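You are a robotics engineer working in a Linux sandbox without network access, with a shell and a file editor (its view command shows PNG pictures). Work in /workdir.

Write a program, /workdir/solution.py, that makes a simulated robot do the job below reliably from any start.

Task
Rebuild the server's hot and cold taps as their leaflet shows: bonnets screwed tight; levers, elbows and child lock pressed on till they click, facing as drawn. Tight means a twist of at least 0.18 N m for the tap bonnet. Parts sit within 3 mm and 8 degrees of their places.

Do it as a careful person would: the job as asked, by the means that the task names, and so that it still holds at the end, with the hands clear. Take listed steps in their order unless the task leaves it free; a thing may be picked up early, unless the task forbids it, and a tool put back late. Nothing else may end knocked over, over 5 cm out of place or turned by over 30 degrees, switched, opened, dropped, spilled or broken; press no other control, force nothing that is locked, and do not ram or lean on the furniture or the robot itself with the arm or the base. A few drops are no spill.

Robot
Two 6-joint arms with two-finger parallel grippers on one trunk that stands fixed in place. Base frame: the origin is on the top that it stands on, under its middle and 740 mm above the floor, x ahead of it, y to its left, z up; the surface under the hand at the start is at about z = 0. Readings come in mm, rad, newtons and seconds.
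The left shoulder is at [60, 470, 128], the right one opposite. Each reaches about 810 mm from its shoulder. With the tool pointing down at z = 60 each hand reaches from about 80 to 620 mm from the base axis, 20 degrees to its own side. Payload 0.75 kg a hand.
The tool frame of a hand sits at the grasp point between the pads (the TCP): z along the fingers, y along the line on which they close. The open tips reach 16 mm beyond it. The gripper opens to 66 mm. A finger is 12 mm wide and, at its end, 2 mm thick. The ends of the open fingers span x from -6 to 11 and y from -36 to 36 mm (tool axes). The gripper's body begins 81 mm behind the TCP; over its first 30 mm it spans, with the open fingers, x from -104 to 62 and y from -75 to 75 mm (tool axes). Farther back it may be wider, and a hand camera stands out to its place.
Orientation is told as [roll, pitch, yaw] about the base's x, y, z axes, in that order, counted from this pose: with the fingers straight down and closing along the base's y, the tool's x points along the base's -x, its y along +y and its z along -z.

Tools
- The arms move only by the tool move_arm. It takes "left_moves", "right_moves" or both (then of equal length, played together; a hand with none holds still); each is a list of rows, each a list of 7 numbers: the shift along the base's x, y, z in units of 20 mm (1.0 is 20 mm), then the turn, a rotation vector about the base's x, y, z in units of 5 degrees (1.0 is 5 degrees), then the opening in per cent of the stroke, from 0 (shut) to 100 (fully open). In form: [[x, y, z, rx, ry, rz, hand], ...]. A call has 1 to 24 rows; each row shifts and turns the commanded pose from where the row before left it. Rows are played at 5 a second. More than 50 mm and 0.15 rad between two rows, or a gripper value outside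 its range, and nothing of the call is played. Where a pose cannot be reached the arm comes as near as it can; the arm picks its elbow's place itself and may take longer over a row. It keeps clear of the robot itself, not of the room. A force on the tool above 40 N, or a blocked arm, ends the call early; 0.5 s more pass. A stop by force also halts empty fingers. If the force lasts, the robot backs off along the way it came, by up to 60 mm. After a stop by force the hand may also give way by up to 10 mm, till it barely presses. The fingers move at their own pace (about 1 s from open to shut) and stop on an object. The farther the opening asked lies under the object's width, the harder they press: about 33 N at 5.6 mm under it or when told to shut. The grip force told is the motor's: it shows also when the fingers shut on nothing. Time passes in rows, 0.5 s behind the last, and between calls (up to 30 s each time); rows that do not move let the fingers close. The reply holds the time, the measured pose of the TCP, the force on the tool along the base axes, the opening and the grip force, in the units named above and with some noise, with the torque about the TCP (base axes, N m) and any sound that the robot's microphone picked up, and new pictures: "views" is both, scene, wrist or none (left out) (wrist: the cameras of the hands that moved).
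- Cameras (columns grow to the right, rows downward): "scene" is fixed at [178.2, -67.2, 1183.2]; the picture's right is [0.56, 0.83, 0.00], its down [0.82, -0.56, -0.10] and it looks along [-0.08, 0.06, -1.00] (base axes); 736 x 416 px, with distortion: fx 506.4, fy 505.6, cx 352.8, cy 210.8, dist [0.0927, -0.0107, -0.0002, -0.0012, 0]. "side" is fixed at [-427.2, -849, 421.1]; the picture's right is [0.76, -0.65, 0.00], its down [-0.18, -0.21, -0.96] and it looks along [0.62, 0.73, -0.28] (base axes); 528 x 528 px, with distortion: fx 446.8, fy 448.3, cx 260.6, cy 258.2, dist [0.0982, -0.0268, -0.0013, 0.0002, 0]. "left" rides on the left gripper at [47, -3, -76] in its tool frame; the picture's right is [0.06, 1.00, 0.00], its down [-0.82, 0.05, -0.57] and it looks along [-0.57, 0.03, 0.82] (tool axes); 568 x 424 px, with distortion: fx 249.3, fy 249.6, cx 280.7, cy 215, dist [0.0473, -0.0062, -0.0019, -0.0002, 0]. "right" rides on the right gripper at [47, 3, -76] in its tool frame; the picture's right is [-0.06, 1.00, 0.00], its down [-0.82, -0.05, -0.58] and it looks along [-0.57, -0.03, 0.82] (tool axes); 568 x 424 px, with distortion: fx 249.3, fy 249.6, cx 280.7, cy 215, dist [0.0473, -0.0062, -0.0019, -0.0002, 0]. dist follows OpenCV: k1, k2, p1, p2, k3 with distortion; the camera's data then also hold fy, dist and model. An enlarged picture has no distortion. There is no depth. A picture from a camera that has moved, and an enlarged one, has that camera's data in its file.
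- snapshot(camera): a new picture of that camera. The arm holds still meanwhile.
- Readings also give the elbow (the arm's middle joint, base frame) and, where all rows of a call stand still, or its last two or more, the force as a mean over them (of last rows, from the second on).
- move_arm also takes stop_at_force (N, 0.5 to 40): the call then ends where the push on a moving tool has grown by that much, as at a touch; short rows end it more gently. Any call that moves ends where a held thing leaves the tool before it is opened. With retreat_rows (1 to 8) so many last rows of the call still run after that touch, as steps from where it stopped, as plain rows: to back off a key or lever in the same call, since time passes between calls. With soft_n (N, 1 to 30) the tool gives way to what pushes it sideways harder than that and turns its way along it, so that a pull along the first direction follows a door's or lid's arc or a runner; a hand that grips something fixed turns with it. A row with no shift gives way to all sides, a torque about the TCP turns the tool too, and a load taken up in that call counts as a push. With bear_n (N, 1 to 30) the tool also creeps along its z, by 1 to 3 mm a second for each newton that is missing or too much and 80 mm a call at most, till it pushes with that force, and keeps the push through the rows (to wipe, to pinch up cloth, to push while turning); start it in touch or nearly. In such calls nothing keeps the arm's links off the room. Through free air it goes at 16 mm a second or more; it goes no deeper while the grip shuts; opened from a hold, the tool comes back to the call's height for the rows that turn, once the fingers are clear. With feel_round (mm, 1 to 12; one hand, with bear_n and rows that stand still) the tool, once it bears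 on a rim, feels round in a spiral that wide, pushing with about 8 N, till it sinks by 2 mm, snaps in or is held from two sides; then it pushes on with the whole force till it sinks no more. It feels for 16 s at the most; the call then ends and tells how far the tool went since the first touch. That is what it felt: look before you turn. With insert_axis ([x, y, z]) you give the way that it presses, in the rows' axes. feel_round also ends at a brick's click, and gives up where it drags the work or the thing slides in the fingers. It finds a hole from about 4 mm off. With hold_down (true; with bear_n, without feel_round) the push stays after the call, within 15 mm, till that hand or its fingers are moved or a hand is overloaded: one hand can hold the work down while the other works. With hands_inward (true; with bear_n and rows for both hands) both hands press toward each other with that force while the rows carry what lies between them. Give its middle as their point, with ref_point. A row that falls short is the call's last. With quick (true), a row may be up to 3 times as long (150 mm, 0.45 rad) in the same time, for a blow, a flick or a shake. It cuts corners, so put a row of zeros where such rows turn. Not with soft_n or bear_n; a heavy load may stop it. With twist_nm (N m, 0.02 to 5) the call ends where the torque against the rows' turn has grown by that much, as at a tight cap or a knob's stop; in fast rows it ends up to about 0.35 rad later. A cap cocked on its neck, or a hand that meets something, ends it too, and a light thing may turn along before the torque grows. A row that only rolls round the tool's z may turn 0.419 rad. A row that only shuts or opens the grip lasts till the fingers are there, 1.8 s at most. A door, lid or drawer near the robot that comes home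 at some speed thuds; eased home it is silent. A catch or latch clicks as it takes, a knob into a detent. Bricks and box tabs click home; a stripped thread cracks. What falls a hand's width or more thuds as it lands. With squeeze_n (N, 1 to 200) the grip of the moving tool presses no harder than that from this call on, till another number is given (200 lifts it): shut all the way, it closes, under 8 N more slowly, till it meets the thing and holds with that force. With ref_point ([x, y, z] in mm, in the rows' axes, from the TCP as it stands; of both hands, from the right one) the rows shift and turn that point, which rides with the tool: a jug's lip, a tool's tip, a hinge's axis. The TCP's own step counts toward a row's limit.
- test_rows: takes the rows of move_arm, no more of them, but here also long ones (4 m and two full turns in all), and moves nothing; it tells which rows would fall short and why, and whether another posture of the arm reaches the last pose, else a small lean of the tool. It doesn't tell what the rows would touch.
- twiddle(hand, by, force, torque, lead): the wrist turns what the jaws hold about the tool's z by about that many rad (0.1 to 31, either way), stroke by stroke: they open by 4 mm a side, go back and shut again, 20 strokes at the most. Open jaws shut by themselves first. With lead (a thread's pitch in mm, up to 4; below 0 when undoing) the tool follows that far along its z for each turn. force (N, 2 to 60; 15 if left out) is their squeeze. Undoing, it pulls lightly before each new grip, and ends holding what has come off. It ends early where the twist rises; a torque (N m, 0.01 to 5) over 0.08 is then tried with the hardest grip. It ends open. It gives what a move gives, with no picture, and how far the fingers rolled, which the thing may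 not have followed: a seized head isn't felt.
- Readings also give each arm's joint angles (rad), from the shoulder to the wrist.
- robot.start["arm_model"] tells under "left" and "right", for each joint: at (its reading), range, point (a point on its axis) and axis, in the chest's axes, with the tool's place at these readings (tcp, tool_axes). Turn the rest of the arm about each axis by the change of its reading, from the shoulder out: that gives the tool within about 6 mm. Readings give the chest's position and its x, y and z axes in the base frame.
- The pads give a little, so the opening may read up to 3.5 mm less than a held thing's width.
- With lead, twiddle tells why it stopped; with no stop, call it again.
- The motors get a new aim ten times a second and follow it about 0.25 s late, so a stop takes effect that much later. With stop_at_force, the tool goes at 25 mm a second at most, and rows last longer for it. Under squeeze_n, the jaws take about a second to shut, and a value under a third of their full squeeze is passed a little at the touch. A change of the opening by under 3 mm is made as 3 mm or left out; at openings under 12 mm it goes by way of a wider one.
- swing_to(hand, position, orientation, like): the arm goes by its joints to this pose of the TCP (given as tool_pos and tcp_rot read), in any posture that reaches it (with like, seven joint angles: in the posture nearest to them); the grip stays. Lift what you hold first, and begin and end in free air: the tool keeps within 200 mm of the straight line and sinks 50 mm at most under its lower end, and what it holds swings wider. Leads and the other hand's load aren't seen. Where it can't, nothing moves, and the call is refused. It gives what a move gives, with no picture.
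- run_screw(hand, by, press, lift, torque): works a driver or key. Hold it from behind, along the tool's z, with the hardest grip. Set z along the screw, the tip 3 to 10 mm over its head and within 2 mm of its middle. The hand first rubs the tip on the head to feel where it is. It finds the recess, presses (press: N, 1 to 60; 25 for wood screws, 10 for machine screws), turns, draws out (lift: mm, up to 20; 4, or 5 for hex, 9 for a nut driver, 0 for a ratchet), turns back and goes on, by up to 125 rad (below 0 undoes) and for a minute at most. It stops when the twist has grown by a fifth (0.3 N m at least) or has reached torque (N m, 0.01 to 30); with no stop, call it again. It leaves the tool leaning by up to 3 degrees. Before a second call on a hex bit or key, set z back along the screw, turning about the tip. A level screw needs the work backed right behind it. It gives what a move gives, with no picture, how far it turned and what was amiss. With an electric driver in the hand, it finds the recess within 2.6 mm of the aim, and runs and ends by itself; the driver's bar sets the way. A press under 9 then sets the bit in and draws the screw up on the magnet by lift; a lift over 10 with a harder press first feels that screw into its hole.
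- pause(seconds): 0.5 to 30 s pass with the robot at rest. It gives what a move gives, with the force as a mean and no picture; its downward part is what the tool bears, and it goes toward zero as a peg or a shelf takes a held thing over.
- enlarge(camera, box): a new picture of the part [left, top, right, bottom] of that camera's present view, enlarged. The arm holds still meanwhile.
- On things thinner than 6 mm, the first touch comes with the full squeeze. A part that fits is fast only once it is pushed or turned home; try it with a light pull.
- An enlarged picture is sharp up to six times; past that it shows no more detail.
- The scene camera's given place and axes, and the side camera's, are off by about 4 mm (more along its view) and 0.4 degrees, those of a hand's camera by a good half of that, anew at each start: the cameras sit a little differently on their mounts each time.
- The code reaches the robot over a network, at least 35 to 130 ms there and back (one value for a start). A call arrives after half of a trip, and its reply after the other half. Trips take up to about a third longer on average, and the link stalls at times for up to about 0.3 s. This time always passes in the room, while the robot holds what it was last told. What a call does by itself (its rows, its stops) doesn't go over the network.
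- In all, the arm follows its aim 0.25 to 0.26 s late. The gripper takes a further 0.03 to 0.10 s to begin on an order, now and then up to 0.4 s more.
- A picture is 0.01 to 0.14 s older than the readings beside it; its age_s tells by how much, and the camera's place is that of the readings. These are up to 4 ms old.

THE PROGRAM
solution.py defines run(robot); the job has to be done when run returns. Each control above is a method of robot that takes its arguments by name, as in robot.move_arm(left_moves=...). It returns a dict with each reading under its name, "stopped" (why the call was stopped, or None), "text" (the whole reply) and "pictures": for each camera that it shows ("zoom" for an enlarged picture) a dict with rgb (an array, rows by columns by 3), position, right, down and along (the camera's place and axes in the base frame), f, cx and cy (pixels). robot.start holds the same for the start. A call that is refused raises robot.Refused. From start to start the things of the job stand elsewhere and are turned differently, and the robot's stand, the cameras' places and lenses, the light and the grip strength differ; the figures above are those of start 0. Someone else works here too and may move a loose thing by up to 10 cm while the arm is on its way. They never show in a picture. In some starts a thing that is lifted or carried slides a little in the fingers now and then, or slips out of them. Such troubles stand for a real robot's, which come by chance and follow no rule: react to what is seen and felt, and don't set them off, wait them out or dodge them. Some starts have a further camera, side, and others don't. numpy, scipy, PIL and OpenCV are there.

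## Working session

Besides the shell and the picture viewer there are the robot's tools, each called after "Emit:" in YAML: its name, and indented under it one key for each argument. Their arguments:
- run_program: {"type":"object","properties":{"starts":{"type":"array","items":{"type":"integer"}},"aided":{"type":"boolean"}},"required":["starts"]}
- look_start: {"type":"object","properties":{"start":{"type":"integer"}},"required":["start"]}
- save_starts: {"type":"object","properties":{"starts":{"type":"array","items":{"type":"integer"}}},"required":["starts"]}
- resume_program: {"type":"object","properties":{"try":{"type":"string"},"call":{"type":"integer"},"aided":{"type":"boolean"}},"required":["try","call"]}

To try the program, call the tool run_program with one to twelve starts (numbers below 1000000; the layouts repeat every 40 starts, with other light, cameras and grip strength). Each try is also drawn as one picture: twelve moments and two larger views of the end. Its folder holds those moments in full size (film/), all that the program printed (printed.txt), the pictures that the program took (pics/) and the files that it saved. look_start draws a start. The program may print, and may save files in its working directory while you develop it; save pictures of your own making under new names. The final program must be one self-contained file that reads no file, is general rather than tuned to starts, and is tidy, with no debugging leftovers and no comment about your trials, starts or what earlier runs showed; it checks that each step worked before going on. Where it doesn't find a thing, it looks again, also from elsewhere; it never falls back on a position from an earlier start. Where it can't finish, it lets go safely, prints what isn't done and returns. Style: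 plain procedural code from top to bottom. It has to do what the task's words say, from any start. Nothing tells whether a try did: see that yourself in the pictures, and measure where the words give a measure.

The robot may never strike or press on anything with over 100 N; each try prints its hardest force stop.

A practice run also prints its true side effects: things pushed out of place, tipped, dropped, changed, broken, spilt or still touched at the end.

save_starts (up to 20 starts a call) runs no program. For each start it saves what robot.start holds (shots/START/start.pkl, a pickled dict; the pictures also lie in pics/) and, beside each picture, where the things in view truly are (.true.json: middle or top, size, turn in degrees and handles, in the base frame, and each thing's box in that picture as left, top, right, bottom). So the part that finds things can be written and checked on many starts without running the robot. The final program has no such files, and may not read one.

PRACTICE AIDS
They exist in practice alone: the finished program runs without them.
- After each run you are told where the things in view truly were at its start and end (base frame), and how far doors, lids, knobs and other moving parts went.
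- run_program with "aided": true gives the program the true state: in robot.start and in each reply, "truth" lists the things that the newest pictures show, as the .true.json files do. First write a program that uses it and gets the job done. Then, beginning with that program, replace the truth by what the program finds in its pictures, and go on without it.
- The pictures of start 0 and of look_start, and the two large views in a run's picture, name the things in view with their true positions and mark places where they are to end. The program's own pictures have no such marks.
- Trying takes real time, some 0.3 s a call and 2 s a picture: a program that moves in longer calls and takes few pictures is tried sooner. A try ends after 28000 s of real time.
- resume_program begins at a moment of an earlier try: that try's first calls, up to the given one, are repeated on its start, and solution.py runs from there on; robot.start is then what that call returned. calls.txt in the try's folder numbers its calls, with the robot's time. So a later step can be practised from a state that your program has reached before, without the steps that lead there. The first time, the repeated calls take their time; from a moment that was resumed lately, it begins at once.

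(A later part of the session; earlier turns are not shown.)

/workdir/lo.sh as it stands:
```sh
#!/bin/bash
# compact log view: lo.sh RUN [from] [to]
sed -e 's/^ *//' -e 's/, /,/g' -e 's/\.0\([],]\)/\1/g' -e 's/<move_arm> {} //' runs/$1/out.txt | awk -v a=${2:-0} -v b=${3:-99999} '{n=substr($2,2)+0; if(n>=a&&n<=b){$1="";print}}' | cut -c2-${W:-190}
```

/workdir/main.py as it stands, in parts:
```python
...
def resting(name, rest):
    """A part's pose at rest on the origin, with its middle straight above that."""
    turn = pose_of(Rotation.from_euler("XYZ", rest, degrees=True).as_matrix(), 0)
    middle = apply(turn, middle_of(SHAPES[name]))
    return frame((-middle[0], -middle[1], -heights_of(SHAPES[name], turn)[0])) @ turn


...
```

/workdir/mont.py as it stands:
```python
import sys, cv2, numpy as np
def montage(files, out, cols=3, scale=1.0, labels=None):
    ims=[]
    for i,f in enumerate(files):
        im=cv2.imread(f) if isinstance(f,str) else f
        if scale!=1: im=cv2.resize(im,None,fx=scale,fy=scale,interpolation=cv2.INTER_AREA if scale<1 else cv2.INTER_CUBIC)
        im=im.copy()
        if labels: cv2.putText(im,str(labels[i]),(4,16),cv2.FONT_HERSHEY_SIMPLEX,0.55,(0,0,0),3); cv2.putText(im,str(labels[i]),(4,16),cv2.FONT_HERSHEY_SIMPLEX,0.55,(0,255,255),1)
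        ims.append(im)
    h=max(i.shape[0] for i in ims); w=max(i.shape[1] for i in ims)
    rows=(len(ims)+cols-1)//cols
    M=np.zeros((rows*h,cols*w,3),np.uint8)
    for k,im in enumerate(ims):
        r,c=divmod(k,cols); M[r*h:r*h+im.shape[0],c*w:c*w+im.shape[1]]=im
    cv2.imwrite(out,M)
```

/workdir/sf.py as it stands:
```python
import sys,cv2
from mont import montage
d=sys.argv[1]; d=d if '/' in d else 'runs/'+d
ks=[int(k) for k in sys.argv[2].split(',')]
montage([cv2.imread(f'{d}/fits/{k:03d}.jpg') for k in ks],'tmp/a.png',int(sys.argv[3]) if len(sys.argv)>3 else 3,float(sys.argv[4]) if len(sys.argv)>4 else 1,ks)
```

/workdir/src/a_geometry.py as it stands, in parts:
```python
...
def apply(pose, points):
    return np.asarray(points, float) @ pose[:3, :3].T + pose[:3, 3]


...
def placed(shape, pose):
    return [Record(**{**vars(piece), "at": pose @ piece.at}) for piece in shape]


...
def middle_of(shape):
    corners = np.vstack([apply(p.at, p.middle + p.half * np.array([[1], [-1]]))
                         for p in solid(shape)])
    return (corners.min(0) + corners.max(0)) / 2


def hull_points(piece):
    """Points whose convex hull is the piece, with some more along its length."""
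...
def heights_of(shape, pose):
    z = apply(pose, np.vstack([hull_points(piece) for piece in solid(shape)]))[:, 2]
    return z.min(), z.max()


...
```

Emit:
run_program:
  starts: [1075,1079,1077,1078,1080,1081,1082,1083,1085,1086,1087,1088]
  aided: true

```text
start 1075: the program ran to its end; ended at 1676 s after 1061 calls; force stops 1, the hardest at 40 N; side effects: none; picture: runs/067_start1075/film.png
truly, at the start (base frame, mm): valve cup middle [444.0, 57.0, 10.0], turned -58.0 degrees; valve stem middle [464.0, 2.0, 26.0], turned -176.0 degrees; valve spring middle [315.0, 9.0, 12.0], turned 77.0 degrees; sealing ring middle [376.0, 206.0, 21.0], turned -101.0 degrees; valve cup middle [349.0, -427.0, 10.0], turned -164.0 degrees; valve stem middle [152.0, -250.0, 26.0], turned 168.0 degrees; valve spring middle [314.0, -238.0, 8.0], turned -174.0 degrees; sealing ring middle [257.0, -374.0, 21.0], turned -78.0 degrees; tap bonnet middle [225.0, 202.0, 12.0], turned 155.0 degrees; red tap lever middle [428.0, -218.0, 13.0], turned -109.0 degrees; inlet elbow middle [192.0, 28.0, 8.0], turned -27.0 degrees; tap bonnet middle [17.0, -315.0, 12.0], turned -122.0 degrees; blue tap lever middle [180.0, 328.0, 10.0], turned 14.0 degrees; inlet elbow middle [179.0, -90.0, 8.0], turned 150.0 degrees; child lock button middle [85.0, -315.0, 7.0], turned 156.0 degrees; tap parts block middle [366.0, 159.0, 10.0], turned -101.0 degrees
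truly, at the end (base frame, mm): valve cup middle [292.0, -12.0, 60.0], turned -78.0 degrees; valve stem middle [292.0, -12.0, 82.0], turned 166.0 degrees; valve spring middle [291.0, -12.0, 81.0], turned 85.0 degrees; sealing ring middle [292.0, -12.0, 69.0], turned -123.0 degrees; valve cup middle [292.0, -109.0, 60.0], turned -117.0 degrees; valve stem middle [292.0, -108.0, 82.0], turned 168.0 degrees; valve spring middle [291.0, -109.0, 81.0], turned -157.0 degrees; sealing ring middle [292.0, -108.0, 69.0], turned -47.0 degrees; tap bonnet middle [292.0, -12.0, 83.0], turned 139.0 degrees; red tap lever middle [271.0, -12.0, 108.0], turned -91.0 degrees; inlet elbow middle [364.0, -12.0, 78.0], turned -89.0 degrees; tap bonnet middle [292.0, -108.0, 83.0], turned 173.0 degrees; blue tap lever middle [271.0, -108.0, 104.0], turned -90.0 degrees; inlet elbow middle [364.0, -108.0, 78.0], turned -90.0 degrees; child lock button middle [292.0, -12.0, 121.0], turned 125.0 degrees; tap parts block middle [247.0, -327.0, 10.0], turned -78.0 degrees
Both taps are rebuilt.

start 1079: the program ran to its end; ended at 1602 s after 1040 calls; force stops 0; side effects: none; picture: runs/067_start1079/film.png
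truly, at the start (base frame, mm): valve cup middle [60.0, 181.0, 10.0], turned -175.0 degrees; valve stem middle [222.0, 376.0, 26.0], turned -100.0 degrees; valve spring middle [135.0, 141.0, 8.0], turned -179.0 degrees; sealing ring middle [285.0, 312.0, 21.0], turned -78.0 degrees; valve cup middle [286.0, -124.0, 10.0], turned -8.0 degrees; valve stem middle [381.0, 38.0, 30.0], turned -131.0 degrees; valve spring middle [243.0, -121.0, 8.0], turned -97.0 degrees; sealing ring middle [365.0, -243.0, 21.0], turned -90.0 degrees; tap bonnet middle [402.0, 251.0, 12.0], turned -177.0 degrees; red tap lever middle [455.0, -328.0, 13.0], turned 130.0 degrees; inlet elbow middle [453.0, 402.0, 8.0], turned -174.0 degrees; tap bonnet middle [101.0, -286.0, 12.0], turned 102.0 degrees; blue tap lever middle [119.0, 42.0, 10.0], turned 41.0 degrees; inlet elbow middle [245.0, 58.0, 10.0], turned -170.0 degrees; child lock button middle [212.0, 3.0, 7.0], turned 170.0 degrees; tap parts block middle [295.0, 265.0, 10.0], turned -78.0 degrees
truly, at the end (base frame, mm): valve stem middle [292.0, -8.0, 82.0], turned -122.0 degrees; valve spring middle [292.0, 88.0, 81.0], turned -162.0 degrees; sealing ring middle [292.0, 88.0, 69.0], turned -90.0 degrees; valve cup middle [292.0, -8.0, 60.0], turned -4.0 degrees; valve stem middle [292.0, 88.0, 82.0], turned 169.0 degrees; valve spring middle [293.0, -7.0, 81.0], turned -99.0 degrees; sealing ring middle [292.0, -8.0, 69.0], turned -39.0 degrees; tap bonnet middle [292.0, 88.0, 83.0], turned 47.0 degrees; red tap lever middle [272.0, 87.0, 108.0], turned -88.0 degrees; inlet elbow middle [364.0, 88.0, 78.0], turned -91.0 degrees; tap bonnet middle [292.0, -8.0, 83.0], turned 75.0 degrees; blue tap lever middle [272.0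, -10.0, 104.0], turned -85.0 degrees; inlet elbow middle [364.0, -8.0, 78.0], turned -90.0 degrees; child lock button middle [292.0, 88.0, 121.0], turned 109.0 degrees; tap parts block middle [295.0, 264.0, 10.0], turned -78.0 degrees; tap parts block middle [365.0, -195.0, 10.0], turned -90.0 degrees
Both taps are rebuilt.

start 1077: the program ran to its end; ended at 1445 s after 913 calls; force stops 1, the hardest at 40 N; side effects: none; picture: runs/067_start1077/film.png
truly, at the start (base frame, mm): valve cup middle [255.0, -264.0, 10.0], turned 55.0 degrees; valve stem middle [153.0, -10.0, 26.0], turned 113.0 degrees; valve spring middle [135.0, 278.0, 8.0], turned 158.0 degrees; sealing ring middle [413.0, 243.0, 21.0], turned -73.0 degrees; valve cup middle [215.0, -308.0, 10.0], turned -175.0 degrees; valve stem middle [240.0, -405.0, 26.0], turned -160.0 degrees; valve spring middle [208.0, -243.0, 8.0], turned 138.0 degrees; sealing ring middle [406.0, -326.0, 21.0], turned -73.0 degrees; tap bonnet middle [432.0, 32.0, 12.0], turned 83.0 degrees; red tap lever middle [147.0, -60.0, 13.0], turned -115.0 degrees; inlet elbow middle [224.0, 95.0, 8.0], turned -160.0 degrees; tap bonnet middle [130.0, -206.0, 12.0], turned 60.0 degrees; blue tap lever middle [205.0, 189.0, 10.0], turned -102.0 degrees; inlet elbow middle [155.0, -312.0, 8.0], turned 61.0 degrees; child lock button middle [197.0, -466.0, 7.0], turned 11.0 degrees; tap parts block middle [392.0, -280.0, 10.0], turned -73.0 degrees
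truly, at the end (base frame, mm): valve cup middle [292.0, -108.0, 60.0], turned 36.0 degrees; valve stem middle [292.0, -12.0, 82.0], turned 105.0 degrees; valve spring middle [292.0, -12.0, 81.0], turned 154.0 degrees; sealing ring middle [292.0, -12.0, 69.0], turned -105.0 degrees; valve cup middle [292.0, -12.0, 60.0], turned -154.0 degrees; valve stem middle [291.0, -108.0, 82.0], turned -138.0 degrees; valve spring middle [291.0, -107.0, 81.0], turned 154.0 degrees; sealing ring middle [292.0, -108.0, 69.0], turned -29.0 degrees; tap bonnet middle [292.0, -12.0, 83.0], turned 52.0 degrees; red tap lever middle [272.0, -11.0, 108.0], turned -92.0 degrees; inlet elbow middle [364.0, -12.0, 78.0], turned -91.0 degrees; tap bonnet middle [292.0, -108.0, 83.0], turned 70.0 degrees; blue tap lever middle [272.0, -109.0, 104.0], turned -89.0 degrees; inlet elbow middle [364.0, -108.0, 78.0], turned -90.0 degrees; child lock button middle [292.0, -12.0, 122.0], turned 120.0 degrees; tap parts block middle [392.0, -280.0, 10.0], turned -73.0 degrees
Both taps are rebuilt.

start 1078: the program ran to its end; ended at 1310 s after 813 calls; force stops 0; side effects: none; picture: runs/067_start1078/film.png
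truly, at the start (base frame, mm): valve cup middle [503.0, 333.0, 10.0], turned -112.0 degrees; valve stem middle [503.0, -127.0, 26.0], turned 47.0 degrees; valve spring middle [384.0, 328.0, 8.0], turned -60.0 degrees; sealing ring middle [406.0, 259.0, 21.0], turned -98.0 degrees; valve cup middle [445.0, -154.0, 10.0], turned -7.0 degrees; valve stem middle [292.0, -241.0, 26.0], turned -10.0 degrees; valve spring middle [228.0, -360.0, 8.0], turned -137.0 degrees; sealing ring middle [360.0, -332.0, 21.0], turned -116.0 degrees; tap bonnet middle [511.0, 44.0, 12.0], turned -113.0 degrees; red tap lever middle [117.0, -187.0, 13.0], turned -78.0 degrees; inlet elbow middle [304.0, 296.0, 8.0], turned 111.0 degrees; tap bonnet middle [249.0, 79.0, 12.0], turned 134.0 degrees; blue tap lever middle [189.0, 181.0, 10.0], turned -166.0 degrees; inlet elbow middle [205.0, 4.0, 8.0], turned 83.0 degrees; child lock button middle [467.0, -327.0, 7.0], turned 18.0 degrees; tap parts block middle [399.0, 212.0, 10.0], turned -98.0 degrees
truly, at the end (base frame, mm): valve cup middle [342.0, 38.0, 60.0], turned -161.0 degrees; valve stem middle [342.0, 38.0, 82.0], turned 62.0 degrees; valve spring middle [342.0, 38.0, 81.0], turned -71.0 degrees; sealing ring middle [342.0, 38.0, 69.0], turned -112.0 degrees; valve cup middle [342.0, -58.0, 60.0], turned 14.0 degrees; valve stem middle [342.0, -58.0, 82.0], turned 8.0 degrees; valve spring middle [341.0, -58.0, 81.0], turned -102.0 degrees; sealing ring middle [342.0, -58.0, 69.0], turned -64.0 degrees; tap bonnet middle [342.0, 38.0, 83.0], turned 73.0 degrees; red tap lever middle [123.0, -139.0, 7.0], turned 96.0 degrees; inlet elbow middle [414.0, -58.0, 78.0], turned -91.0 degrees; tap bonnet middle [342.0,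 -58.0, 83.0], turned 118.0 degrees; blue tap lever middle [189.0, 181.0, 10.0], turned -166.0 degrees; inlet elbow middle [414.0, 38.0, 78.0], turned -90.0 degrees; child lock button middle [467.0, -327.0, 7.0], turned 18.0 degrees; tap parts block middle [381.0, -288.0, 10.0], turned -116.0 degrees
No grip reaches the red lever. Not done: red lever, blue lever, lock

start 1080: the program ran to its end; ended at 1492 s after 932 calls; force stops 0; side effects: none; picture: runs/067_start1080/film.png
truly, at the start (base frame, mm): valve cup middle [96.0, 118.0, 10.0], turned -171.0 degrees; valve stem middle [361.0, 198.0, 26.0], turned 149.0 degrees; valve spring middle [339.0, 261.0, 8.0], turned 134.0 degrees; sealing ring middle [232.0, 350.0, 21.0], turned -78.0 degrees; valve cup middle [100.0, -5.0, 10.0], turned 144.0 degrees; valve stem middle [191.0, -127.0, 26.0], turned -122.0 degrees; valve spring middle [279.0, 195.0, 8.0], turned -139.0 degrees; sealing ring middle [286.0, -285.0, 21.0], turned -69.0 degrees; tap bonnet middle [28.0, 94.0, 12.0], turned 93.0 degrees; red tap lever middle [6.0, -300.0, 13.0], turned -27.0 degrees; inlet elbow middle [350.0, 362.0, 8.0], turned -113.0 degrees; tap bonnet middle [121.0, -113.0, 12.0], turned -75.0 degrees; blue tap lever middle [45.0, 306.0, 10.0], turned -4.0 degrees; inlet elbow middle [22.0, -90.0, 8.0], turned 131.0 degrees; child lock button middle [121.0, 62.0, 7.0], turned 55.0 degrees; tap parts block middle [269.0, -240.0, 10.0], turned -69.0 degrees
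truly, at the end (base frame, mm): valve stem middle [192.0, 88.0, 82.0], turned 119.0 degrees; valve spring middle [193.0, -8.0, 81.0], turned 81.0 degrees; sealing ring middle [192.0, 89.0, 69.0], turned -93.0 degrees; valve cup middle [192.0, 88.0, 60.0], turned 119.0 degrees; valve stem middle [192.0, -8.0, 82.0], turned -120.0 degrees; sealing ring middle [192.0, -8.0, 69.0], turned -40.0 degrees; tap bonnet middle [192.0, 88.0, 83.0], turned 76.0 degrees; red tap lever middle [172.0, 89.0, 108.0], turned -92.0 degrees; inlet elbow middle [264.0, 88.0, 78.0], turned -90.0 degrees; tap bonnet middle [192.0, -8.0, 83.0], turned -83.0 degrees; blue tap lever middle [172.0, -9.0, 104.0], turned -88.0 degrees; inlet elbow middle [264.0, -8.0, 78.0], turned -89.0 degrees; child lock button middle [192.0, 88.0, 121.0], turned 132.0 degrees; tap parts block middle [242.0, 303.0, 10.0], turned -78.0 degrees; tap parts block middle [269.0, -240.0, 10.0], turned -69.0 degrees
Both taps are rebuilt.

start 1081: the program ran to its end; ended at 1495 s after 929 calls; force stops 0; side effects: none; picture: runs/067_start1081/film.png
truly, at the start (base frame, mm): valve cup middle [84.0, 4.0, 10.0], turned -63.0 degrees; valve stem middle [80.0, 223.0, 26.0], turned 177.0 degrees; valve spring middle [272.0, 344.0, 8.0], turned -104.0 degrees; sealing ring middle [313.0, 256.0, 21.0], turned -113.0 degrees; valve cup middle [60.0, -257.0, 10.0], turned 123.0 degrees; valve stem middle [155.0, -33.0, 26.0], turned -91.0 degrees; valve spring middle [390.0, 34.0, 8.0], turned -84.0 degrees; sealing ring middle [314.0, -270.0, 21.0], turned -86.0 degrees; tap bonnet middle [101.0, -141.0, 12.0], turned -90.0 degrees; red tap lever middle [233.0, -227.0, 13.0], turned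 -35.0 degrees; inlet elbow middle [403.0, 186.0, 8.0], turned -8.0 degrees; tap bonnet middle [384.0, -244.0, 12.0], turned 160.0 degrees; blue tap lever middle [135.0, 173.0, 10.0], turned -129.0 degrees; inlet elbow middle [120.0, -295.0, 8.0], turned 172.0 degrees; child lock button middle [191.0, -377.0, 7.0], turned 14.0 degrees; tap leaflet middle [546.0, -7.0, 133.0], turned -91.0 degrees
truly, at the end (base frame, mm): valve cup middle [242.0, 38.0, 60.0], turned -86.0 degrees; valve stem middle [242.0, 38.0, 82.0], turned -155.0 degrees; valve spring middle [242.0, -58.0, 81.0], turned -145.0 degrees; sealing ring middle [242.0, 38.0, 69.0], turned -127.0 degrees; valve cup middle [242.0, -58.0, 60.0], turned 82.0 degrees; valve stem middle [242.0, -59.0, 82.0], turned -107.0 degrees; valve spring middle [241.0, 37.0, 81.0], turned -93.0 degrees; sealing ring middle [242.0, -58.0, 69.0], turned -43.0 degrees; tap bonnet middle [242.0, -58.0, 83.0], turned -178.0 degrees; red tap lever middle [222.0, 38.0, 108.0], turned -91.0 degrees; inlet elbow middle [314.0, 38.0, 78.0], turned -90.0 degrees; tap bonnet middle [242.0, 38.0, 83.0], turned 147.0 degrees; blue tap lever middle [221.0, -58.0, 104.0], turned -90.0 degrees; inlet elbow middle [314.0, -58.0, 78.0], turned -90.0 degrees; child lock button middle [242.0, 38.0, 121.0], turned 27.0 degrees; tap parts block middle [311.0, -222.0, 10.0], turned -86.0 degrees
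Both taps are rebuilt.

start 1082: the program ran to its end; ended at 1522 s after 944 calls; force stops 0; side effects: none; picture: runs/067_start1082/film.png
truly, at the start (base frame, mm): valve cup middle [137.0, 130.0, 10.0], turned 4.0 degrees; valve stem middle [160.0, 291.0, 26.0], turned -81.0 degrees; valve spring middle [181.0, -32.0, 8.0], turned 55.0 degrees; sealing ring middle [354.0, 258.0, 21.0], turned -84.0 degrees; valve cup middle [426.0, -113.0, 10.0], turned -108.0 degrees; valve stem middle [506.0, -328.0, 26.0], turned 81.0 degrees; valve spring middle [351.0, -428.0, 8.0], turned 40.0 degrees; sealing ring middle [330.0, -284.0, 21.0], turned -102.0 degrees; tap bonnet middle [121.0, -7.0, 12.0], turned 118.0 degrees; red tap lever middle [166.0, -314.0, 13.0], turned -178.0 degrees; inlet elbow middle [379.0, 409.0, 8.0], turned 174.0 degrees; tap bonnet middle [453.0, 108.0, 12.0], turned 33.0 degrees; blue tap lever middle [181.0, -130.0, 10.0], turned -35.0 degrees; inlet elbow middle [439.0, -48.0, 8.0], turned 140.0 degrees; child lock button middle [239.0, -346.0, 7.0], turned -19.0 degrees; tap parts block middle [340.0, -237.0, 10.0], turned -102.0 degrees
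truly, at the end (base frame, mm): valve cup middle [292.0, 38.0, 60.0], turned 22.0 degrees; valve stem middle [292.0, 38.0, 82.0], turned -76.0 degrees; valve spring middle [293.0, 38.0, 81.0], turned 69.0 degrees; sealing ring middle [292.0, 38.0, 69.0], turned -101.0 degrees; valve cup middle [292.0, -59.0, 60.0], turned -97.0 degrees; valve stem middle [292.0, -59.0, 82.0], turned 132.0 degrees; valve spring middle [291.0, -58.0, 81.0], turned 85.0 degrees; sealing ring middle [292.0, -58.0, 69.0], turned -73.0 degrees; tap bonnet middle [292.0, -58.0, 83.0], turned 134.0 degrees; red tap lever middle [272.0, 37.0, 108.0], turned -89.0 degrees; inlet elbow middle [364.0, -58.0, 78.0], turned -91.0 degrees; tap bonnet middle [292.0, 38.0, 83.0], turned -13.0 degrees; blue tap lever middle [271.0, -58.0, 104.0], turned -91.0 degrees; inlet elbow middle [364.0, 38.0, 78.0], turned -88.0 degrees; child lock button middle [292.0, 38.0, 121.0], turned 5.0 degrees; tap parts block middle [340.0, -237.0, 10.0], turned -102.0 degrees
Both taps are rebuilt.

start 1083: the program ran to its end; ended at 1679 s after 973 calls; force stops 2, the hardest at 40 N; side effects: none; picture: runs/067_start1083/film.png
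truly, at the start (base frame, mm): valve cup middle [86.0, 312.0, 10.0], turned 78.0 degrees; valve stem middle [387.0, -87.0, 26.0], turned 92.0 degrees; valve spring middle [78.0, 120.0, 8.0], turned 3.0 degrees; sealing ring middle [386.0, 354.0, 21.0], turned -97.0 degrees; valve cup middle [218.0, -123.0, 10.0], turned 130.0 degrees; valve stem middle [237.0, -182.0, 26.0], turned -75.0 degrees; valve spring middle [431.0, 9.0, 8.0], turned -178.0 degrees; sealing ring middle [356.0, -236.0, 21.0], turned -95.0 degrees; tap bonnet middle [184.0, -55.0, 12.0], turned -10.0 degrees; red tap lever middle [444.0, -102.0, 13.0], turned 20.0 degrees; inlet elbow middle [160.0, 315.0, 8.0], turned -19.0 degrees; tap bonnet middle [170.0, 10.0, 12.0], turned -131.0 degrees; blue tap lever middle [254.0, 212.0, 10.0], turned -122.0 degrees; inlet elbow middle [181.0, -202.0, 8.0], turned 64.0 degrees; child lock button middle [463.0, -211.0, 7.0], turned 153.0 degrees; tap parts block middle [360.0, -188.0, 10.0], turned -95.0 degrees
truly, at the end (base frame, mm): valve cup middle [292.0, 88.0, 60.0], turned 103.0 degrees; valve stem middle [292.0, 88.0, 82.0], turned 122.0 degrees; valve spring middle [291.0, -7.0, 81.0], turned 24.0 degrees; sealing ring middle [292.0, 88.0, 69.0], turned -78.0 degrees; valve cup middle [292.0, -8.0, 60.0], turned 126.0 degrees; valve stem middle [291.0, -8.0, 82.0], turned -78.0 degrees; valve spring middle [293.0, 89.0, 81.0], turned 167.0 degrees; sealing ring middle [291.0, -8.0, 69.0], turned -49.0 degrees; tap bonnet middle [292.0, -8.0, 83.0], turned -82.0 degrees; red tap lever middle [272.0, 87.0, 108.0], turned -88.0 degrees; inlet elbow middle [364.0, 88.0, 78.0], turned -90.0 degrees; tap bonnet middle [292.0, 88.0, 83.0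], turned -115.0 degrees; blue tap lever middle [272.0, -9.0, 104.0], turned -86.0 degrees; inlet elbow middle [364.0, -8.0, 78.0], turned -90.0 degrees; child lock button middle [292.0, 88.0, 121.0], turned -178.0 degrees; tap parts block middle [380.0, 306.0, 10.0], turned -97.0 degrees
Both taps are rebuilt.

start 1085: the program ran to its end; ended at 1437 s after 891 calls; force stops 0; side effects: none; picture: runs/067_start1085/film.png
truly, at the start (base frame, mm): valve cup middle [148.0, 176.0, 10.0], turned -145.0 degrees; valve stem middle [322.0, 75.0, 30.0], turned 115.0 degrees; valve spring middle [90.0, 285.0, 8.0], turned -24.0 degrees; sealing ring middle [303.0, 292.0, 21.0], turned -74.0 degrees; valve cup middle [293.0, -393.0, 10.0], turned 130.0 degrees; valve stem middle [514.0, -319.0, 26.0], turned 155.0 degrees; valve spring middle [331.0, 137.0, 8.0], turned 43.0 degrees; sealing ring middle [312.0, -335.0, 21.0], turned -88.0 degrees; tap bonnet middle [431.0, -75.0, 12.0], turned 164.0 degrees; red tap lever middle [74.0, -172.0, 13.0], turned 37.0 degrees; inlet elbow middle [462.0, 145.0, 8.0], turned 61.0 degrees; tap bonnet middle [151.0, -34.0, 12.0], turned 113.0 degrees; blue tap lever middle [189.0, 108.0, 10.0], turned -141.0 degrees; inlet elbow middle [443.0, -302.0, 8.0], turned 69.0 degrees; child lock button middle [164.0, 36.0, 7.0], turned -87.0 degrees; tap parts block middle [316.0, 245.0, 10.0], turned -74.0 degrees
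truly, at the end (base frame, mm): valve cup middle [292.0, 38.0, 60.0], turned -126.0 degrees; valve stem middle [292.0, 38.0, 82.0], turned 82.0 degrees; valve spring middle [291.0, 38.0, 81.0], turned -9.0 degrees; sealing ring middle [291.0, 38.0, 69.0], turned -125.0 degrees; valve cup middle [292.0, -58.0, 60.0], turned 170.0 degrees; valve stem middle [292.0, -59.0, 82.0], turned -157.0 degrees; valve spring middle [291.0, -59.0, 81.0], turned 6.0 degrees; sealing ring middle [292.0, -58.0, 69.0], turned -43.0 degrees; tap bonnet middle [292.0, -58.0, 83.0], turned 168.0 degrees; red tap lever middle [272.0, 37.0, 108.0], turned -88.0 degrees; inlet elbow middle [364.0, 38.0, 78.0], turned -89.0 degrees; tap bonnet middle [292.0, 38.0, 83.0], turned 160.0 degrees; blue tap lever middle [271.0, -58.0, 104.0], turned -90.0 degrees; inlet elbow middle [364.0, -58.0, 78.0], turned -90.0 degrees; child lock button middle [292.0, 38.0, 121.0], turned -101.0 degrees; tap parts block middle [310.0, -287.0, 10.0], turned -88.0 degrees
Both taps are rebuilt.

start 1086: the program ran to its end; ended at 1408 s after 915 calls; force stops 1, the hardest at 40 N; side effects: none; picture: runs/067_start1086/film.png
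truly, at the start (base frame, mm): valve cup middle [378.0, 65.0, 10.0], turned 74.0 degrees; valve stem middle [149.0, -106.0, 26.0], turned -179.0 degrees; valve spring middle [365.0, 190.0, 8.0], turned -38.0 degrees; sealing ring middle [300.0, 284.0, 21.0], turned -116.0 degrees; valve cup middle [42.0, -147.0, 10.0], turned -127.0 degrees; valve stem middle [370.0, 133.0, 26.0], turned -46.0 degrees; valve spring middle [215.0, -389.0, 8.0], turned -117.0 degrees; sealing ring middle [217.0, -296.0, 21.0], turned -94.0 degrees; tap bonnet middle [415.0, 10.0, 12.0], turned 98.0 degrees; red tap lever middle [128.0, -203.0, 13.0], turned -116.0 degrees; inlet elbow middle [122.0, 204.0, 8.0], turned -20.0 degrees; tap bonnet middle [409.0, -358.0, 12.0], turned 129.0 degrees; blue tap lever middle [386.0, -97.0, 10.0], turned 50.0 degrees; inlet elbow middle [313.0, -164.0, 8.0], turned -12.0 degrees; child lock button middle [162.0, 6.0, 7.0], turned 80.0 degrees; tap parts block middle [221.0, -249.0, 10.0], turned -94.0 degrees
truly, at the end (base frame, mm): valve cup middle [243.0, 38.0, 60.0], turned 50.0 degrees; valve stem middle [242.0, -58.0, 82.0], turned 165.0 degrees; valve spring middle [242.0, 37.0, 81.0], turned -30.0 degrees; sealing ring middle [242.0, 39.0, 69.0], turned -129.0 degrees; valve cup middle [242.0, -59.0, 60.0], turned -145.0 degrees; valve stem middle [242.0, 38.0, 82.0], turned -67.0 degrees; valve spring middle [243.0, -59.0, 81.0], turned -93.0 degrees; sealing ring middle [241.0, -58.0, 69.0], turned -62.0 degrees; tap bonnet middle [242.0, 38.0, 83.0], turned 32.0 degrees; red tap lever middle [222.0, 38.0, 108.0], turned -90.0 degrees; inlet elbow middle [314.0, 38.0, 78.0], turned -92.0 degrees; tap bonnet middle [242.0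, -58.0, 83.0], turned 155.0 degrees; blue tap lever middle [222.0, -59.0, 104.0], turned -88.0 degrees; inlet elbow middle [314.0, -58.0, 78.0], turned -89.0 degrees; child lock button middle [242.0, 38.0, 121.0], turned 139.0 degrees; tap parts block middle [220.0, -248.0, 10.0], turned -94.0 degrees
Both taps are rebuilt.

start 1087: the program ran to its end; ended at 1604 s after 995 calls; force stops 0; side effects: none; picture: runs/067_start1087/film.png
truly, at the start (base frame, mm): valve cup middle [66.0, 206.0, 10.0], turned 124.0 degrees; valve stem middle [314.0, 200.0, 26.0], turned -116.0 degrees; valve spring middle [209.0, 404.0, 8.0], turned -6.0 degrees; sealing ring middle [342.0, 362.0, 21.0], turned -97.0 degrees; valve cup middle [171.0, -272.0, 10.0], turned -142.0 degrees; valve stem middle [374.0, -46.0, 26.0], turned 0.0 degrees; valve spring middle [62.0, -269.0, 8.0], turned -26.0 degrees; sealing ring middle [296.0, -256.0, 21.0], turned -92.0 degrees; tap bonnet middle [108.0, 75.0, 12.0], turned -32.0 degrees; red tap lever middle [14.0, -160.0, 13.0], turned 107.0 degrees; inlet elbow middle [381.0, 142.0, 8.0], turned -23.0 degrees; tap bonnet middle [233.0, -385.0, 12.0], turned -156.0 degrees; blue tap lever middle [202.0, 316.0, 10.0], turned -126.0 degrees; inlet elbow middle [421.0, -132.0, 8.0], turned 164.0 degrees; child lock button middle [147.0, -98.0, 7.0], turned -65.0 degrees; tap parts block middle [298.0, -208.0, 10.0], turned -92.0 degrees
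truly, at the end (base frame, mm): valve cup middle [242.0, 88.0, 60.0], turned 173.0 degrees; valve stem middle [241.0, 88.0, 82.0], turned -133.0 degrees; valve spring middle [241.0, 88.0, 81.0], turned -38.0 degrees; sealing ring middle [243.0, 88.0, 69.0], turned -146.0 degrees; valve cup middle [242.0, -8.0, 60.0], turned -131.0 degrees; valve stem middle [242.0, -8.0, 82.0], turned 11.0 degrees; valve spring middle [242.0, -8.0, 81.0], turned -69.0 degrees; sealing ring middle [242.0, -8.0, 69.0], turned -52.0 degrees; tap bonnet middle [242.0, 88.0, 83.0], turned -22.0 degrees; red tap lever middle [221.0, 88.0, 108.0], turned -90.0 degrees; inlet elbow middle [314.0, 88.0, 78.0], turned -91.0 degrees; tap bonnet middle [242.0, -8.0, 83.0], turned -113.0 degrees; blue tap lever middle [222.0, -7.0, 104.0], turned -91.0 degrees; inlet elbow middle [314.0, -8.0, 78.0], turned -90.0 degrees; child lock button middle [242.0, 88.0, 121.0], turned -36.0 degrees; tap parts block middle [337.0, 315.0, 10.0], turned -97.0 degrees
Both taps are rebuilt.

start 1088: the program ran to its end; ended at 1423 s after 905 calls; force stops 1, the hardest at 40 N; side effects: none; picture: runs/067_start1088/film.png
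truly, at the start (base frame, mm): valve cup middle [219.0, -21.0, 10.0], turned 167.0 degrees; valve stem middle [92.0, -54.0, 26.0], turned -141.0 degrees; valve spring middle [464.0, 233.0, 8.0], turned 21.0 degrees; sealing ring middle [379.0, 208.0, 21.0], turned -101.0 degrees; valve cup middle [283.0, -382.0, 10.0], turned 32.0 degrees; valve stem middle [454.0, -84.0, 26.0], turned 143.0 degrees; valve spring middle [278.0, -206.0, 8.0], turned 99.0 degrees; sealing ring middle [404.0, -352.0, 21.0], turned -105.0 degrees; tap bonnet middle [222.0, -144.0, 12.0], turned -131.0 degrees; red tap lever middle [154.0, -346.0, 13.0], turned 60.0 degrees; inlet elbow middle [137.0, 99.0, 8.0], turned 63.0 degrees; tap bonnet middle [206.0, -266.0, 12.0], turned -165.0 degrees; blue tap lever middle [315.0, 350.0, 10.0], turned -35.0 degrees; inlet elbow middle [114.0, -197.0, 8.0], turned -114.0 degrees; child lock button middle [117.0, -7.0, 7.0], turned -63.0 degrees; tap parts block middle [370.0, 161.0, 10.0], turned -101.0 degrees
truly, at the end (base frame, mm): valve cup middle [292.0, -12.0, 60.0], turned 144.0 degrees; valve stem middle [293.0, -12.0, 82.0], turned -147.0 degrees; valve spring middle [293.0, -11.0, 81.0], turned -8.0 degrees; sealing ring middle [292.0, -11.0, 69.0], turned -103.0 degrees; valve cup middle [292.0, -108.0, 60.0], turned 83.0 degrees; valve stem middle [292.0, -108.0, 82.0], turned 163.0 degrees; valve spring middle [293.0, -107.0, 81.0], turned 114.0 degrees; sealing ring middle [291.0, -108.0, 69.0], turned -61.0 degrees; tap bonnet middle [292.0, -12.0, 83.0], turned -149.0 degrees; red tap lever middle [272.0, -13.0, 108.0], turned -87.0 degrees; inlet elbow middle [364.0, -108.0, 78.0], turned -91.0 degrees; tap bonnet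 middle [292.0, -108.0, 83.0], turned -167.0 degrees; blue tap lever middle [271.0, -107.0, 104.0], turned -93.0 degrees; inlet elbow middle [364.0, -12.0, 78.0], turned -90.0 degrees; child lock button middle [292.0, -12.0, 121.0], turned -46.0 degrees; tap parts block middle [417.0, -305.0, 10.0], turned -105.0 degrees
Both taps are rebuilt.
```

```bash
cd /workdir; grep -n "STEP red" runs/067_start1078/out.txt; W=200 ./lo.sh 067_start1078 | tail -32
```

```text
218:1213.7 #765 STEP red lever cpu 207
#740 held q0.81 w14.9 d [-0.1,-0,0.2] [0,0,0] pic113
#743 held q0.78 w17.0 d [0.2,0.1,-0.4] [0,0,0] pic114
#747 lowered True us q0.72 [-0.3,0.1,-0] from [-0.2,-0.3,0.9] to [0.5,0.4,-1.9] dF [12,16,14] w17.0 lean 0
#753 INSPECT elbow -1 True q0.79 col0.88 [-0.8,0.3,1.5] tilt0 turn0 us q0.73 [-0,-0,0.4] pic115 TRUE [414,-58] z[65,93] yaw-90 tilt0
#758 down on elbow right h32.0 roll0 True us q0.73 [-0.2,0.2,-0.2]
#760 play True tipz 93.9 [-3.7,-5.1,-4.8]
#761 heard: snap
#761 play True tipz 96.9 [-6,-8.1,-5]
#762 PRESSED elbow True clicked True
#765 INSPECT elbow -1 True q0.78 col0.95 [-0.3,-0.1,0.1] tilt0 turn0 us q0.68 [-0.1,-0.3,0.3] pic116 TRUE [414,-58] z[64,92] yaw-91 tilt0
#765 STEP red lever cpu 207
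#768 closer red lever[117,-185,13] q0.94 -> ['red lever[118,-186,13] q1.06n'] pic117
#768 == red lever[118,-186,13] q1.06n side 1 right cost 1.5 0.9 sort [0,-15,0] q [1.5,-0,2.4,-0.4,0.7,1.3]
#771 look True q0.85 col1.00 d [-0.3,-0.2,0.2] pic118
#773 look True q0.87 col0.94 d [-0.1,-0,-0.3] pic119
#776 grip w21.1 f12.5 miss [0.3,0.4]
#779 NOT HELD q0.15 w17.8 d [0,-0,0] [0,0,0] pic120 TRUE [126,-154] z[-7,31] yaw93 tilt147
#779 PUT BACK red lever
#782 stopped in row 1 (right hand): the held thing left the tool [cmd=meas]
#785 MOVE FAILED
#788 closer red lever[117,-186,13] q1.00 -> ['red lever[120,-135,13] q0.81n'] pic121
#788 == red lever[120,-135,13] q0.81n side 1 right cost 1.4 0.8 sort [0,-15,0] q [1.5,0.1,2.2,-0.3,0.7,1.2]
#791 look True q0.49 col0.85 d [1.5,-2.4,-0.1] pic122
#793 look True q0.44 col0.84 d [1.2,0.1,0.7] pic123
#800 grip w21.1 f12.9 miss [0.7,0.6]
#802 stopped in row 5 (right hand): the held thing left the tool [cmd=meas]
#803 NOT HELD q0.20 w0.0 d [0,-0,0] [0,0,0] pic124 TRUE [123,-139] z[-14,29] yaw96 tilt163
#803 PUT BACK red lever
#808 MOVE FAILED
#811 closer red lever[123,-137,14] q1.00 -> ['red lever[155,-119,19] q0.72 up-1.0n'] pic125
#811 ASSEMBLED No grip reaches the red lever.
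#813 END cpu 273
```

```bash
cd /workdir && python an.py 067 130 2>&1 | cut -c1-150 | head -120
```

```text
067_start1075 1676.0 #1061 END cpu 262
  stem #242 HOOKED True [279,44,11] TRUE [277,47] z[4,20] yaw83 tilt0
  bonnet #423 look False q0.10 col0.19 d [0,0,0] pic63
  bonnet #424 MOVE FAILED
  bonnet #583 INSPECT bonnet 1 False q1.00 col0.22 [0,0,0] tilt0 turn0 pic78 TRUE [292,-108] z[71,94] yaw173 tilt0
  bonnet #601 SEARCHED ['bonnet'] missing [] ['bonnet[260,289,11] q0.91']
067_start1077 1445.3 #913 END cpu 255
  cup #88 look False q0.06 col0.00 d [0,0,0] pic10
  cup #89 MOVE FAILED
  cup #98 INSPECT cup -1 False q1.00 col0.00 [-0,0,0] tilt0 turn0 pic12 TRUE [292,-12] z[50,70] yaw-155 tilt0
  cup #114 SEARCHED ['cup'] missing [] ['cup[210,-190,10] q0.79']
  blue l #833 settle failed [0.5,6] [-1.2,0.8,0.8,0.1,1.2,-0.2] [0.4,-1.4,-4.4]
  blue l #840 INSPECT blue lever -1 True q0.94 col1.00 [0.2,-0.3,1.6] tilt6 turn-47 pic135 TRUE [278,-93] z[92,117] yaw-137 tilt6
067_start1078 1309.6 #813 END cpu 273
  red le #779 NOT HELD q0.15 w17.8 d [0,-0,0] [0,0,0] pic120 TRUE [126,-154] z[-7,31] yaw93 tilt147
  red le #779 PUT BACK red lever
  red le #782 stopped in row 1 (right hand): the held thing left the tool [cmd=meas]
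  red le #785 MOVE FAILED
  red le #802 stopped in row 5 (right hand): the held thing left the tool [cmd=meas]
  red le #803 NOT HELD q0.20 w0.0 d [0,-0,0] [0,0,0] pic124 TRUE [123,-139] z[-14,29] yaw96 tilt163
  red le #803 PUT BACK red lever
  red le #808 MOVE FAILED
  red le #811 ASSEMBLED No grip reaches the red lever.
067_start1079 1602.4 #1040 END cpu 240
  cup #81 INSPECT cup 1 True q0.85 col0.95 [1.7,0.7,24.1] tilt11 turn0 pic7 TRUE [292,89] z[72,96] yaw-146 tilt13
  cup #91 look False q0.09 col0.00 d [0,0,0] pic10
  cup #92 MOVE FAILED
  elbow #731 INSPECT elbow 1 True q0.77 col0.90 [-0.3,0.2,1.8] tilt0 turn-4 pic108 TRUE [364,87] z[65,93] yaw-94 tilt0
  elbow #779 held q0.89 w23.3 d [-1.3,0.2,2] [0,-7,0] pic114
  red le #904 INSPECT red lever 1 True q0.74 col0.88 [0,0.2,1.2] tilt5 turn-83 pic137 TRUE [290,109] z[92,124] yaw-173 tilt6
  blue l #965 INSPECT blue lever -1 True q0.92 col1.00 [0.3,0.5,1.3] tilt6 turn26 pic146 TRUE [273,-17] z[92,117] yaw-64 tilt6
  blue l #993 INSPECT blue lever -1 True q0.86 col0.99 [-0.2,0.1,-1.2] tilt0 turn5 pic148 TRUE [272,-10] z[95,114] yaw-85 tilt0
067_start1080 1491.6 #932 END cpu 218
  red le #783 INSPECT red lever 1 True q0.84 col1.00 [-0,0.3,1.7] tilt5 turn54 pic121 TRUE [180,71] z[92,124] yaw-35 tilt6
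  red le #803 INSPECT red lever 1 True q0.91 col0.74 [0.2,0,1.1] tilt5 turn5 pic122 TRUE [171,86] z[92,124] yaw-85 tilt6
067_start1081 1494.8 #929 END cpu 238
  red le #759 look False q0.09 col0.00 d [0,0,0] pic119
  red le #760 MOVE FAILED
  red le #793 INSPECT red lever 1 True q0.90 col1.00 [0.1,0.1,1.7] tilt6 turn6 pic126 TRUE [221,36] z[92,124] yaw-84 tilt6
  blue l #852 INSPECT blue lever -1 True q0.87 col0.77 [0.2,-0.4,1.5] tilt6 turn-15 pic135 TRUE [222,-52] z[92,117] yaw-106 tilt6
067_start1082 1521.8 #944 END cpu 260
  ring #291 INSPECT ring 1 True q0.82 col1.00 [0.1,-0.1,9.6] tilt20 turn1 pic52 TRUE [293,37] z[68,90] yaw-101 tilt21
  elbow #606 settle failed [2.1,3.9] [0.8,0.9,0.9,0,1.4,1.5] [14.2,13.6,-1.4]
  elbow #607 MOVE FAILED
067_start1083 1679.1 #973 END cpu 361
  stem #144 INSPECT stem 1 False q1.00 col0.96 [0,0,0] tilt0 turn0 pic23 TRUE [291,-9] z[56,108] yaw-75 tilt0
  stem #176 SEARCHED ['stem'] missing [] ['stem[392,-87,26] q0.70n']
  spring #218 look False q0.09 col0.00 d [0,0,0] pic34
  spring #219 MOVE FAILED
  spring #257 INSPECT spring -1 False q1.00 col0.96 [-0,0,0] tilt0 turn0 pic42 TRUE [293,87] z[73,89] yaw168 tilt0
  spring #272 SEARCHED ['spring'] missing [] ['spring[61,179,7] q0.82']
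067_start1085 1437.0 #891 END cpu 196
  bonnet #349 look False q0.07 col0.18 d [0,0,0] pic59
  bonnet #350 MOVE FAILED
  bonnet #475 INSPECT bonnet 1 True q0.66 col0.71 [-8.7,-9.6,16.6] tilt59 turn0 pic73 TRUE [292,-58] z[71,94] yaw168 tilt0
  bonnet #481 look False q0.26 col0.86 d [0,0,0] pic74
  bonnet #482 MOVE FAILED
067_start1086 1408.3 #915 END cpu 223

067_start1087 1604.3 #995 END cpu 246
  cup #57 look False q0.06 col0.00 d [0,0,0] pic3
  cup #58 MOVE FAILED
  cup #102 INSPECT cup 1 False q1.00 col0.00 [0,0,0] tilt0 turn0 pic12 TRUE [242,-8] z[50,70] yaw-130 tilt0
  cup #250 SEARCHED ['cup'] missing [] ['cup[-32,230,11] q1.04n']
067_start1088 1423.1 #905 END cpu 253
  cup #87 look False q0.08 col0.00 d [0,0,0] pic9
  cup #88 MOVE FAILED
  blue l #830 INSPECT blue lever -1 True q0.93 col1.00 [0.2,-0.5,1.4] tilt6 turn-44 pic132 TRUE [277,-93] z[92,117] yaw-135 tilt6
```

```bash
cd /workdir && ./py sf.py 067_start1078 119,120,121,122,124,125 3 0.8
```

```text
(no output)
```

View /workdir/tmp/a.png

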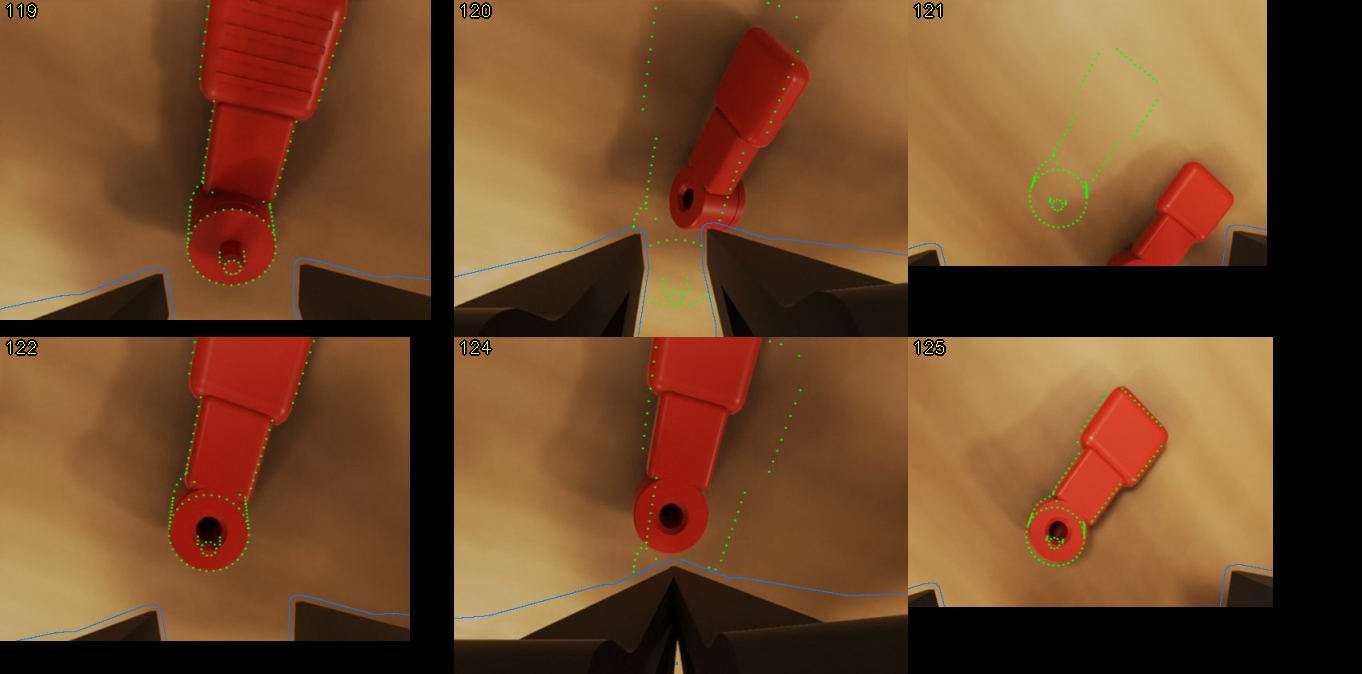

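```bash
cd /workdir && cat > t107.py <<'EOF'
"""dev: do the rests stand on the top?"""
import numpy as np,main as M
np.set_printoptions(precision=1,suppress=True)
for name,spec in M.KINDS.items():
    for rest in spec.rests:
        P=M.resting(name,rest); pts=np.vstack([M.hull_points(p) for p in M.placed(M.SHAPES[name],P)]); low=pts[pts[:,2]<pts[:,2].min()+0.8]
        print(name,rest,'piece lows',np.array([M.heights_of([p],P)[0] for p in M.SHAPES[name]]),'support x',low[:,0].min().round(),low[:,0].max().round(),'y',low[:,1].min().round(),low[:,1].max().round(),'mid z %.1f'%M.apply(P,M.middle_of(M.SHAPES[name]))[2])
EOF
./py t107.py; sed -n 100,146p src/a_geometry.py
```

```text
cup (0, 0, 0) piece lows [0.] support x -8.0 8.0 y -8.0 8.0 mid z 10.0
cup (0, 90, 0) piece lows [0.] support x -8.0 10.0 y -3.0 3.0 mid z 9.9
cup (180, 0, 0) piece lows [0.] support x -10.0 10.0 y -10.0 10.0 mid z 10.0
stem (0, 0, 0) piece lows [ 0.  14.1 16.7] support x -3.0 3.0 y -3.0 3.0 mid z 26.0
stem (0, 96.7, 0) piece lows [4.3 0.  0. ] support x -13.0 24.0 y -2.0 2.0 mid z 5.9
spring (0, 0, 0) piece lows [0.] support x -6.0 6.0 y -6.0 6.0 mid z 7.1
spring (0, 90, 0) piece lows [0.] support x -7.0 7.0 y -2.0 2.0 mid z 6.5
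ring (0, 0, 0) piece lows [0.] support x -18.0 18.0 y -18.0 18.0 mid z 2.0
bonnet (0, 0, 0) piece lows [0.] support x -19.0 19.0 y -19.0 19.0 mid z 11.0
bonnet (0, 90, 0) piece lows [0.] support x -11.0 11.0 y -5.0 5.0 mid z 18.7
bonnet (180, 0, 0) piece lows [0.] support x -18.0 18.0 y -19.0 18.0 mid z 11.0
elbow (90, 0, -5.3) piece lows [2.  2.1 0. ] support x 9.0 11.0 y -8.0 -3.0 mid z 10.0
elbow (-90, 0, 5.3) piece lows [2.  2.1 0. ] support x 9.0 11.0 y 3.0 8.0 mid z 10.0
elbow (0, 0, 0) piece lows [ 0.  14.  11.3] support x -19.0 -1.0 y -9.0 9.0 mid z 14.5
elbow (0, 37, 0) piece lows [0.6 0.  1.8] support x -9.0 15.0 y -3.0 3.0 mid z 11.7
elbow (180, 3, 0) piece lows [0.1 2.  0. ] support x -15.0 13.0 y -6.0 6.0 mid z 14.0
red lever (0, 0, 0) piece lows [ 0.2  0.1  0.  19. ] support x -31.0 31.0 y -13.0 13.0 mid z 13.0
red lever (180, -18, 0) piece lows [ 3.9 18.  23.9  0. ] support x 15.0 19.0 y -2.0 2.0 mid z 19.3
red lever (90, 0, -2.5) piece lows [0.7 3.1 0.  8.7] support x -24.0 20.0 y -6.0 13.0 mid z 12.5
red lever (-90, 0, 2.5) piece lows [0.7 3.1 0.  8.7] support x -24.0 20.0 y -13.0 6.0 mid z 12.5
blue lever (0, 0, 0) piece lows [0.2 0.1 0. ] support x -31.0 31.0 y -13.0 13.0 mid z 9.5
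blue lever (180, -12.5, 0) piece lows [ 0.  12.5 16.6] support x 25.0 29.0 y -8.0 8.0 mid z 16.1
blue lever (90, 0, -2.5) piece lows [0.7 3.1 0. ] support x -24.0 20.0 y -10.0 9.0 mid z 12.5
blue lever (-90, 0, 2.5) piece lows [0.7 3.1 0. ] support x -24.0 20.0 y -9.0 10.0 mid z 12.5
lock (0, 0, 0) piece lows [0.] support x -9.0 9.0 y -9.0 9.0 mid z 6.8
lock (0, 90, 0) piece lows [0.] support x -7.0 5.0 y -2.0 2.0 mid z 9.0
lock (180, 0, 0) piece lows [0.] support x -7.0 7.0 y -7.0 7.0 mid z 6.8
    return [piece for piece in shape if piece.form != "drawn"]


def middle_of(shape):
    corners = np.vstack([apply(p.at, p.middle + p.half * np.array([[1], [-1]]))
                         for p in solid(shape)])
    return (corners.min(0) + corners.max(0)) / 2


def hull_points(piece):
    """Points whose convex hull is the piece, with some more along its length."""
    if piece.form == "box":
        steps = np.linspace(-1, 1, 4)
        return apply(piece.at, piece.half * np.stack(np.meshgrid(*[steps] * 3), -1).reshape(-1, 3))
    z = np.r_[piece.profile[:, 0], np.linspace(*piece.profile[[0, -1], 0], 5)][:, None]
    r, a = np.interp(z, *piece.profile.T), np.radians(np.arange(0, 360, 15))
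    return apply(piece.at, np.stack([r * np.cos(a), r * np.sin(a), z + 0 * a], -1).reshape(-1, 3))


def heights_of(shape, pose):
    z = apply(pose, np.vstack([hull_points(piece) for piece in solid(shape)]))[:, 2]
    return z.min(), z.max()


def inner_points(shape):
    points = []
    for piece in solid(shape):
        steps = np.stack(np.meshgrid(*[np.linspace(-0.85, 0.85, 6)] * 3), -1).reshape(-1, 3)
        grid = apply(piece.at, piece.middle + piece.half * steps)
        points.append(grid[encloses(piece, grid)])
    return np.vstack(points)


def covering_balls(shape, margin):
    """Balls (x, y, z, radius, margin) in a row along each piece."""
    balls = []
    for piece in solid(shape):
        wide = piece.half[0] if piece.form == "turned" else norm(piece.half[:2])
        count = int(piece.half[2] / wide) + 1
        step = piece.half[2] / count
        for z in step * np.arange(1 - count, count, 2):
            balls.append([*apply(piece.at, piece.middle + [0, 0, z]), np.hypot(wide, step), margin])
    return balls


def round_about(point, radius):
    return point + radius * np.vstack([np.eye(3), -np.eye(3)])
```

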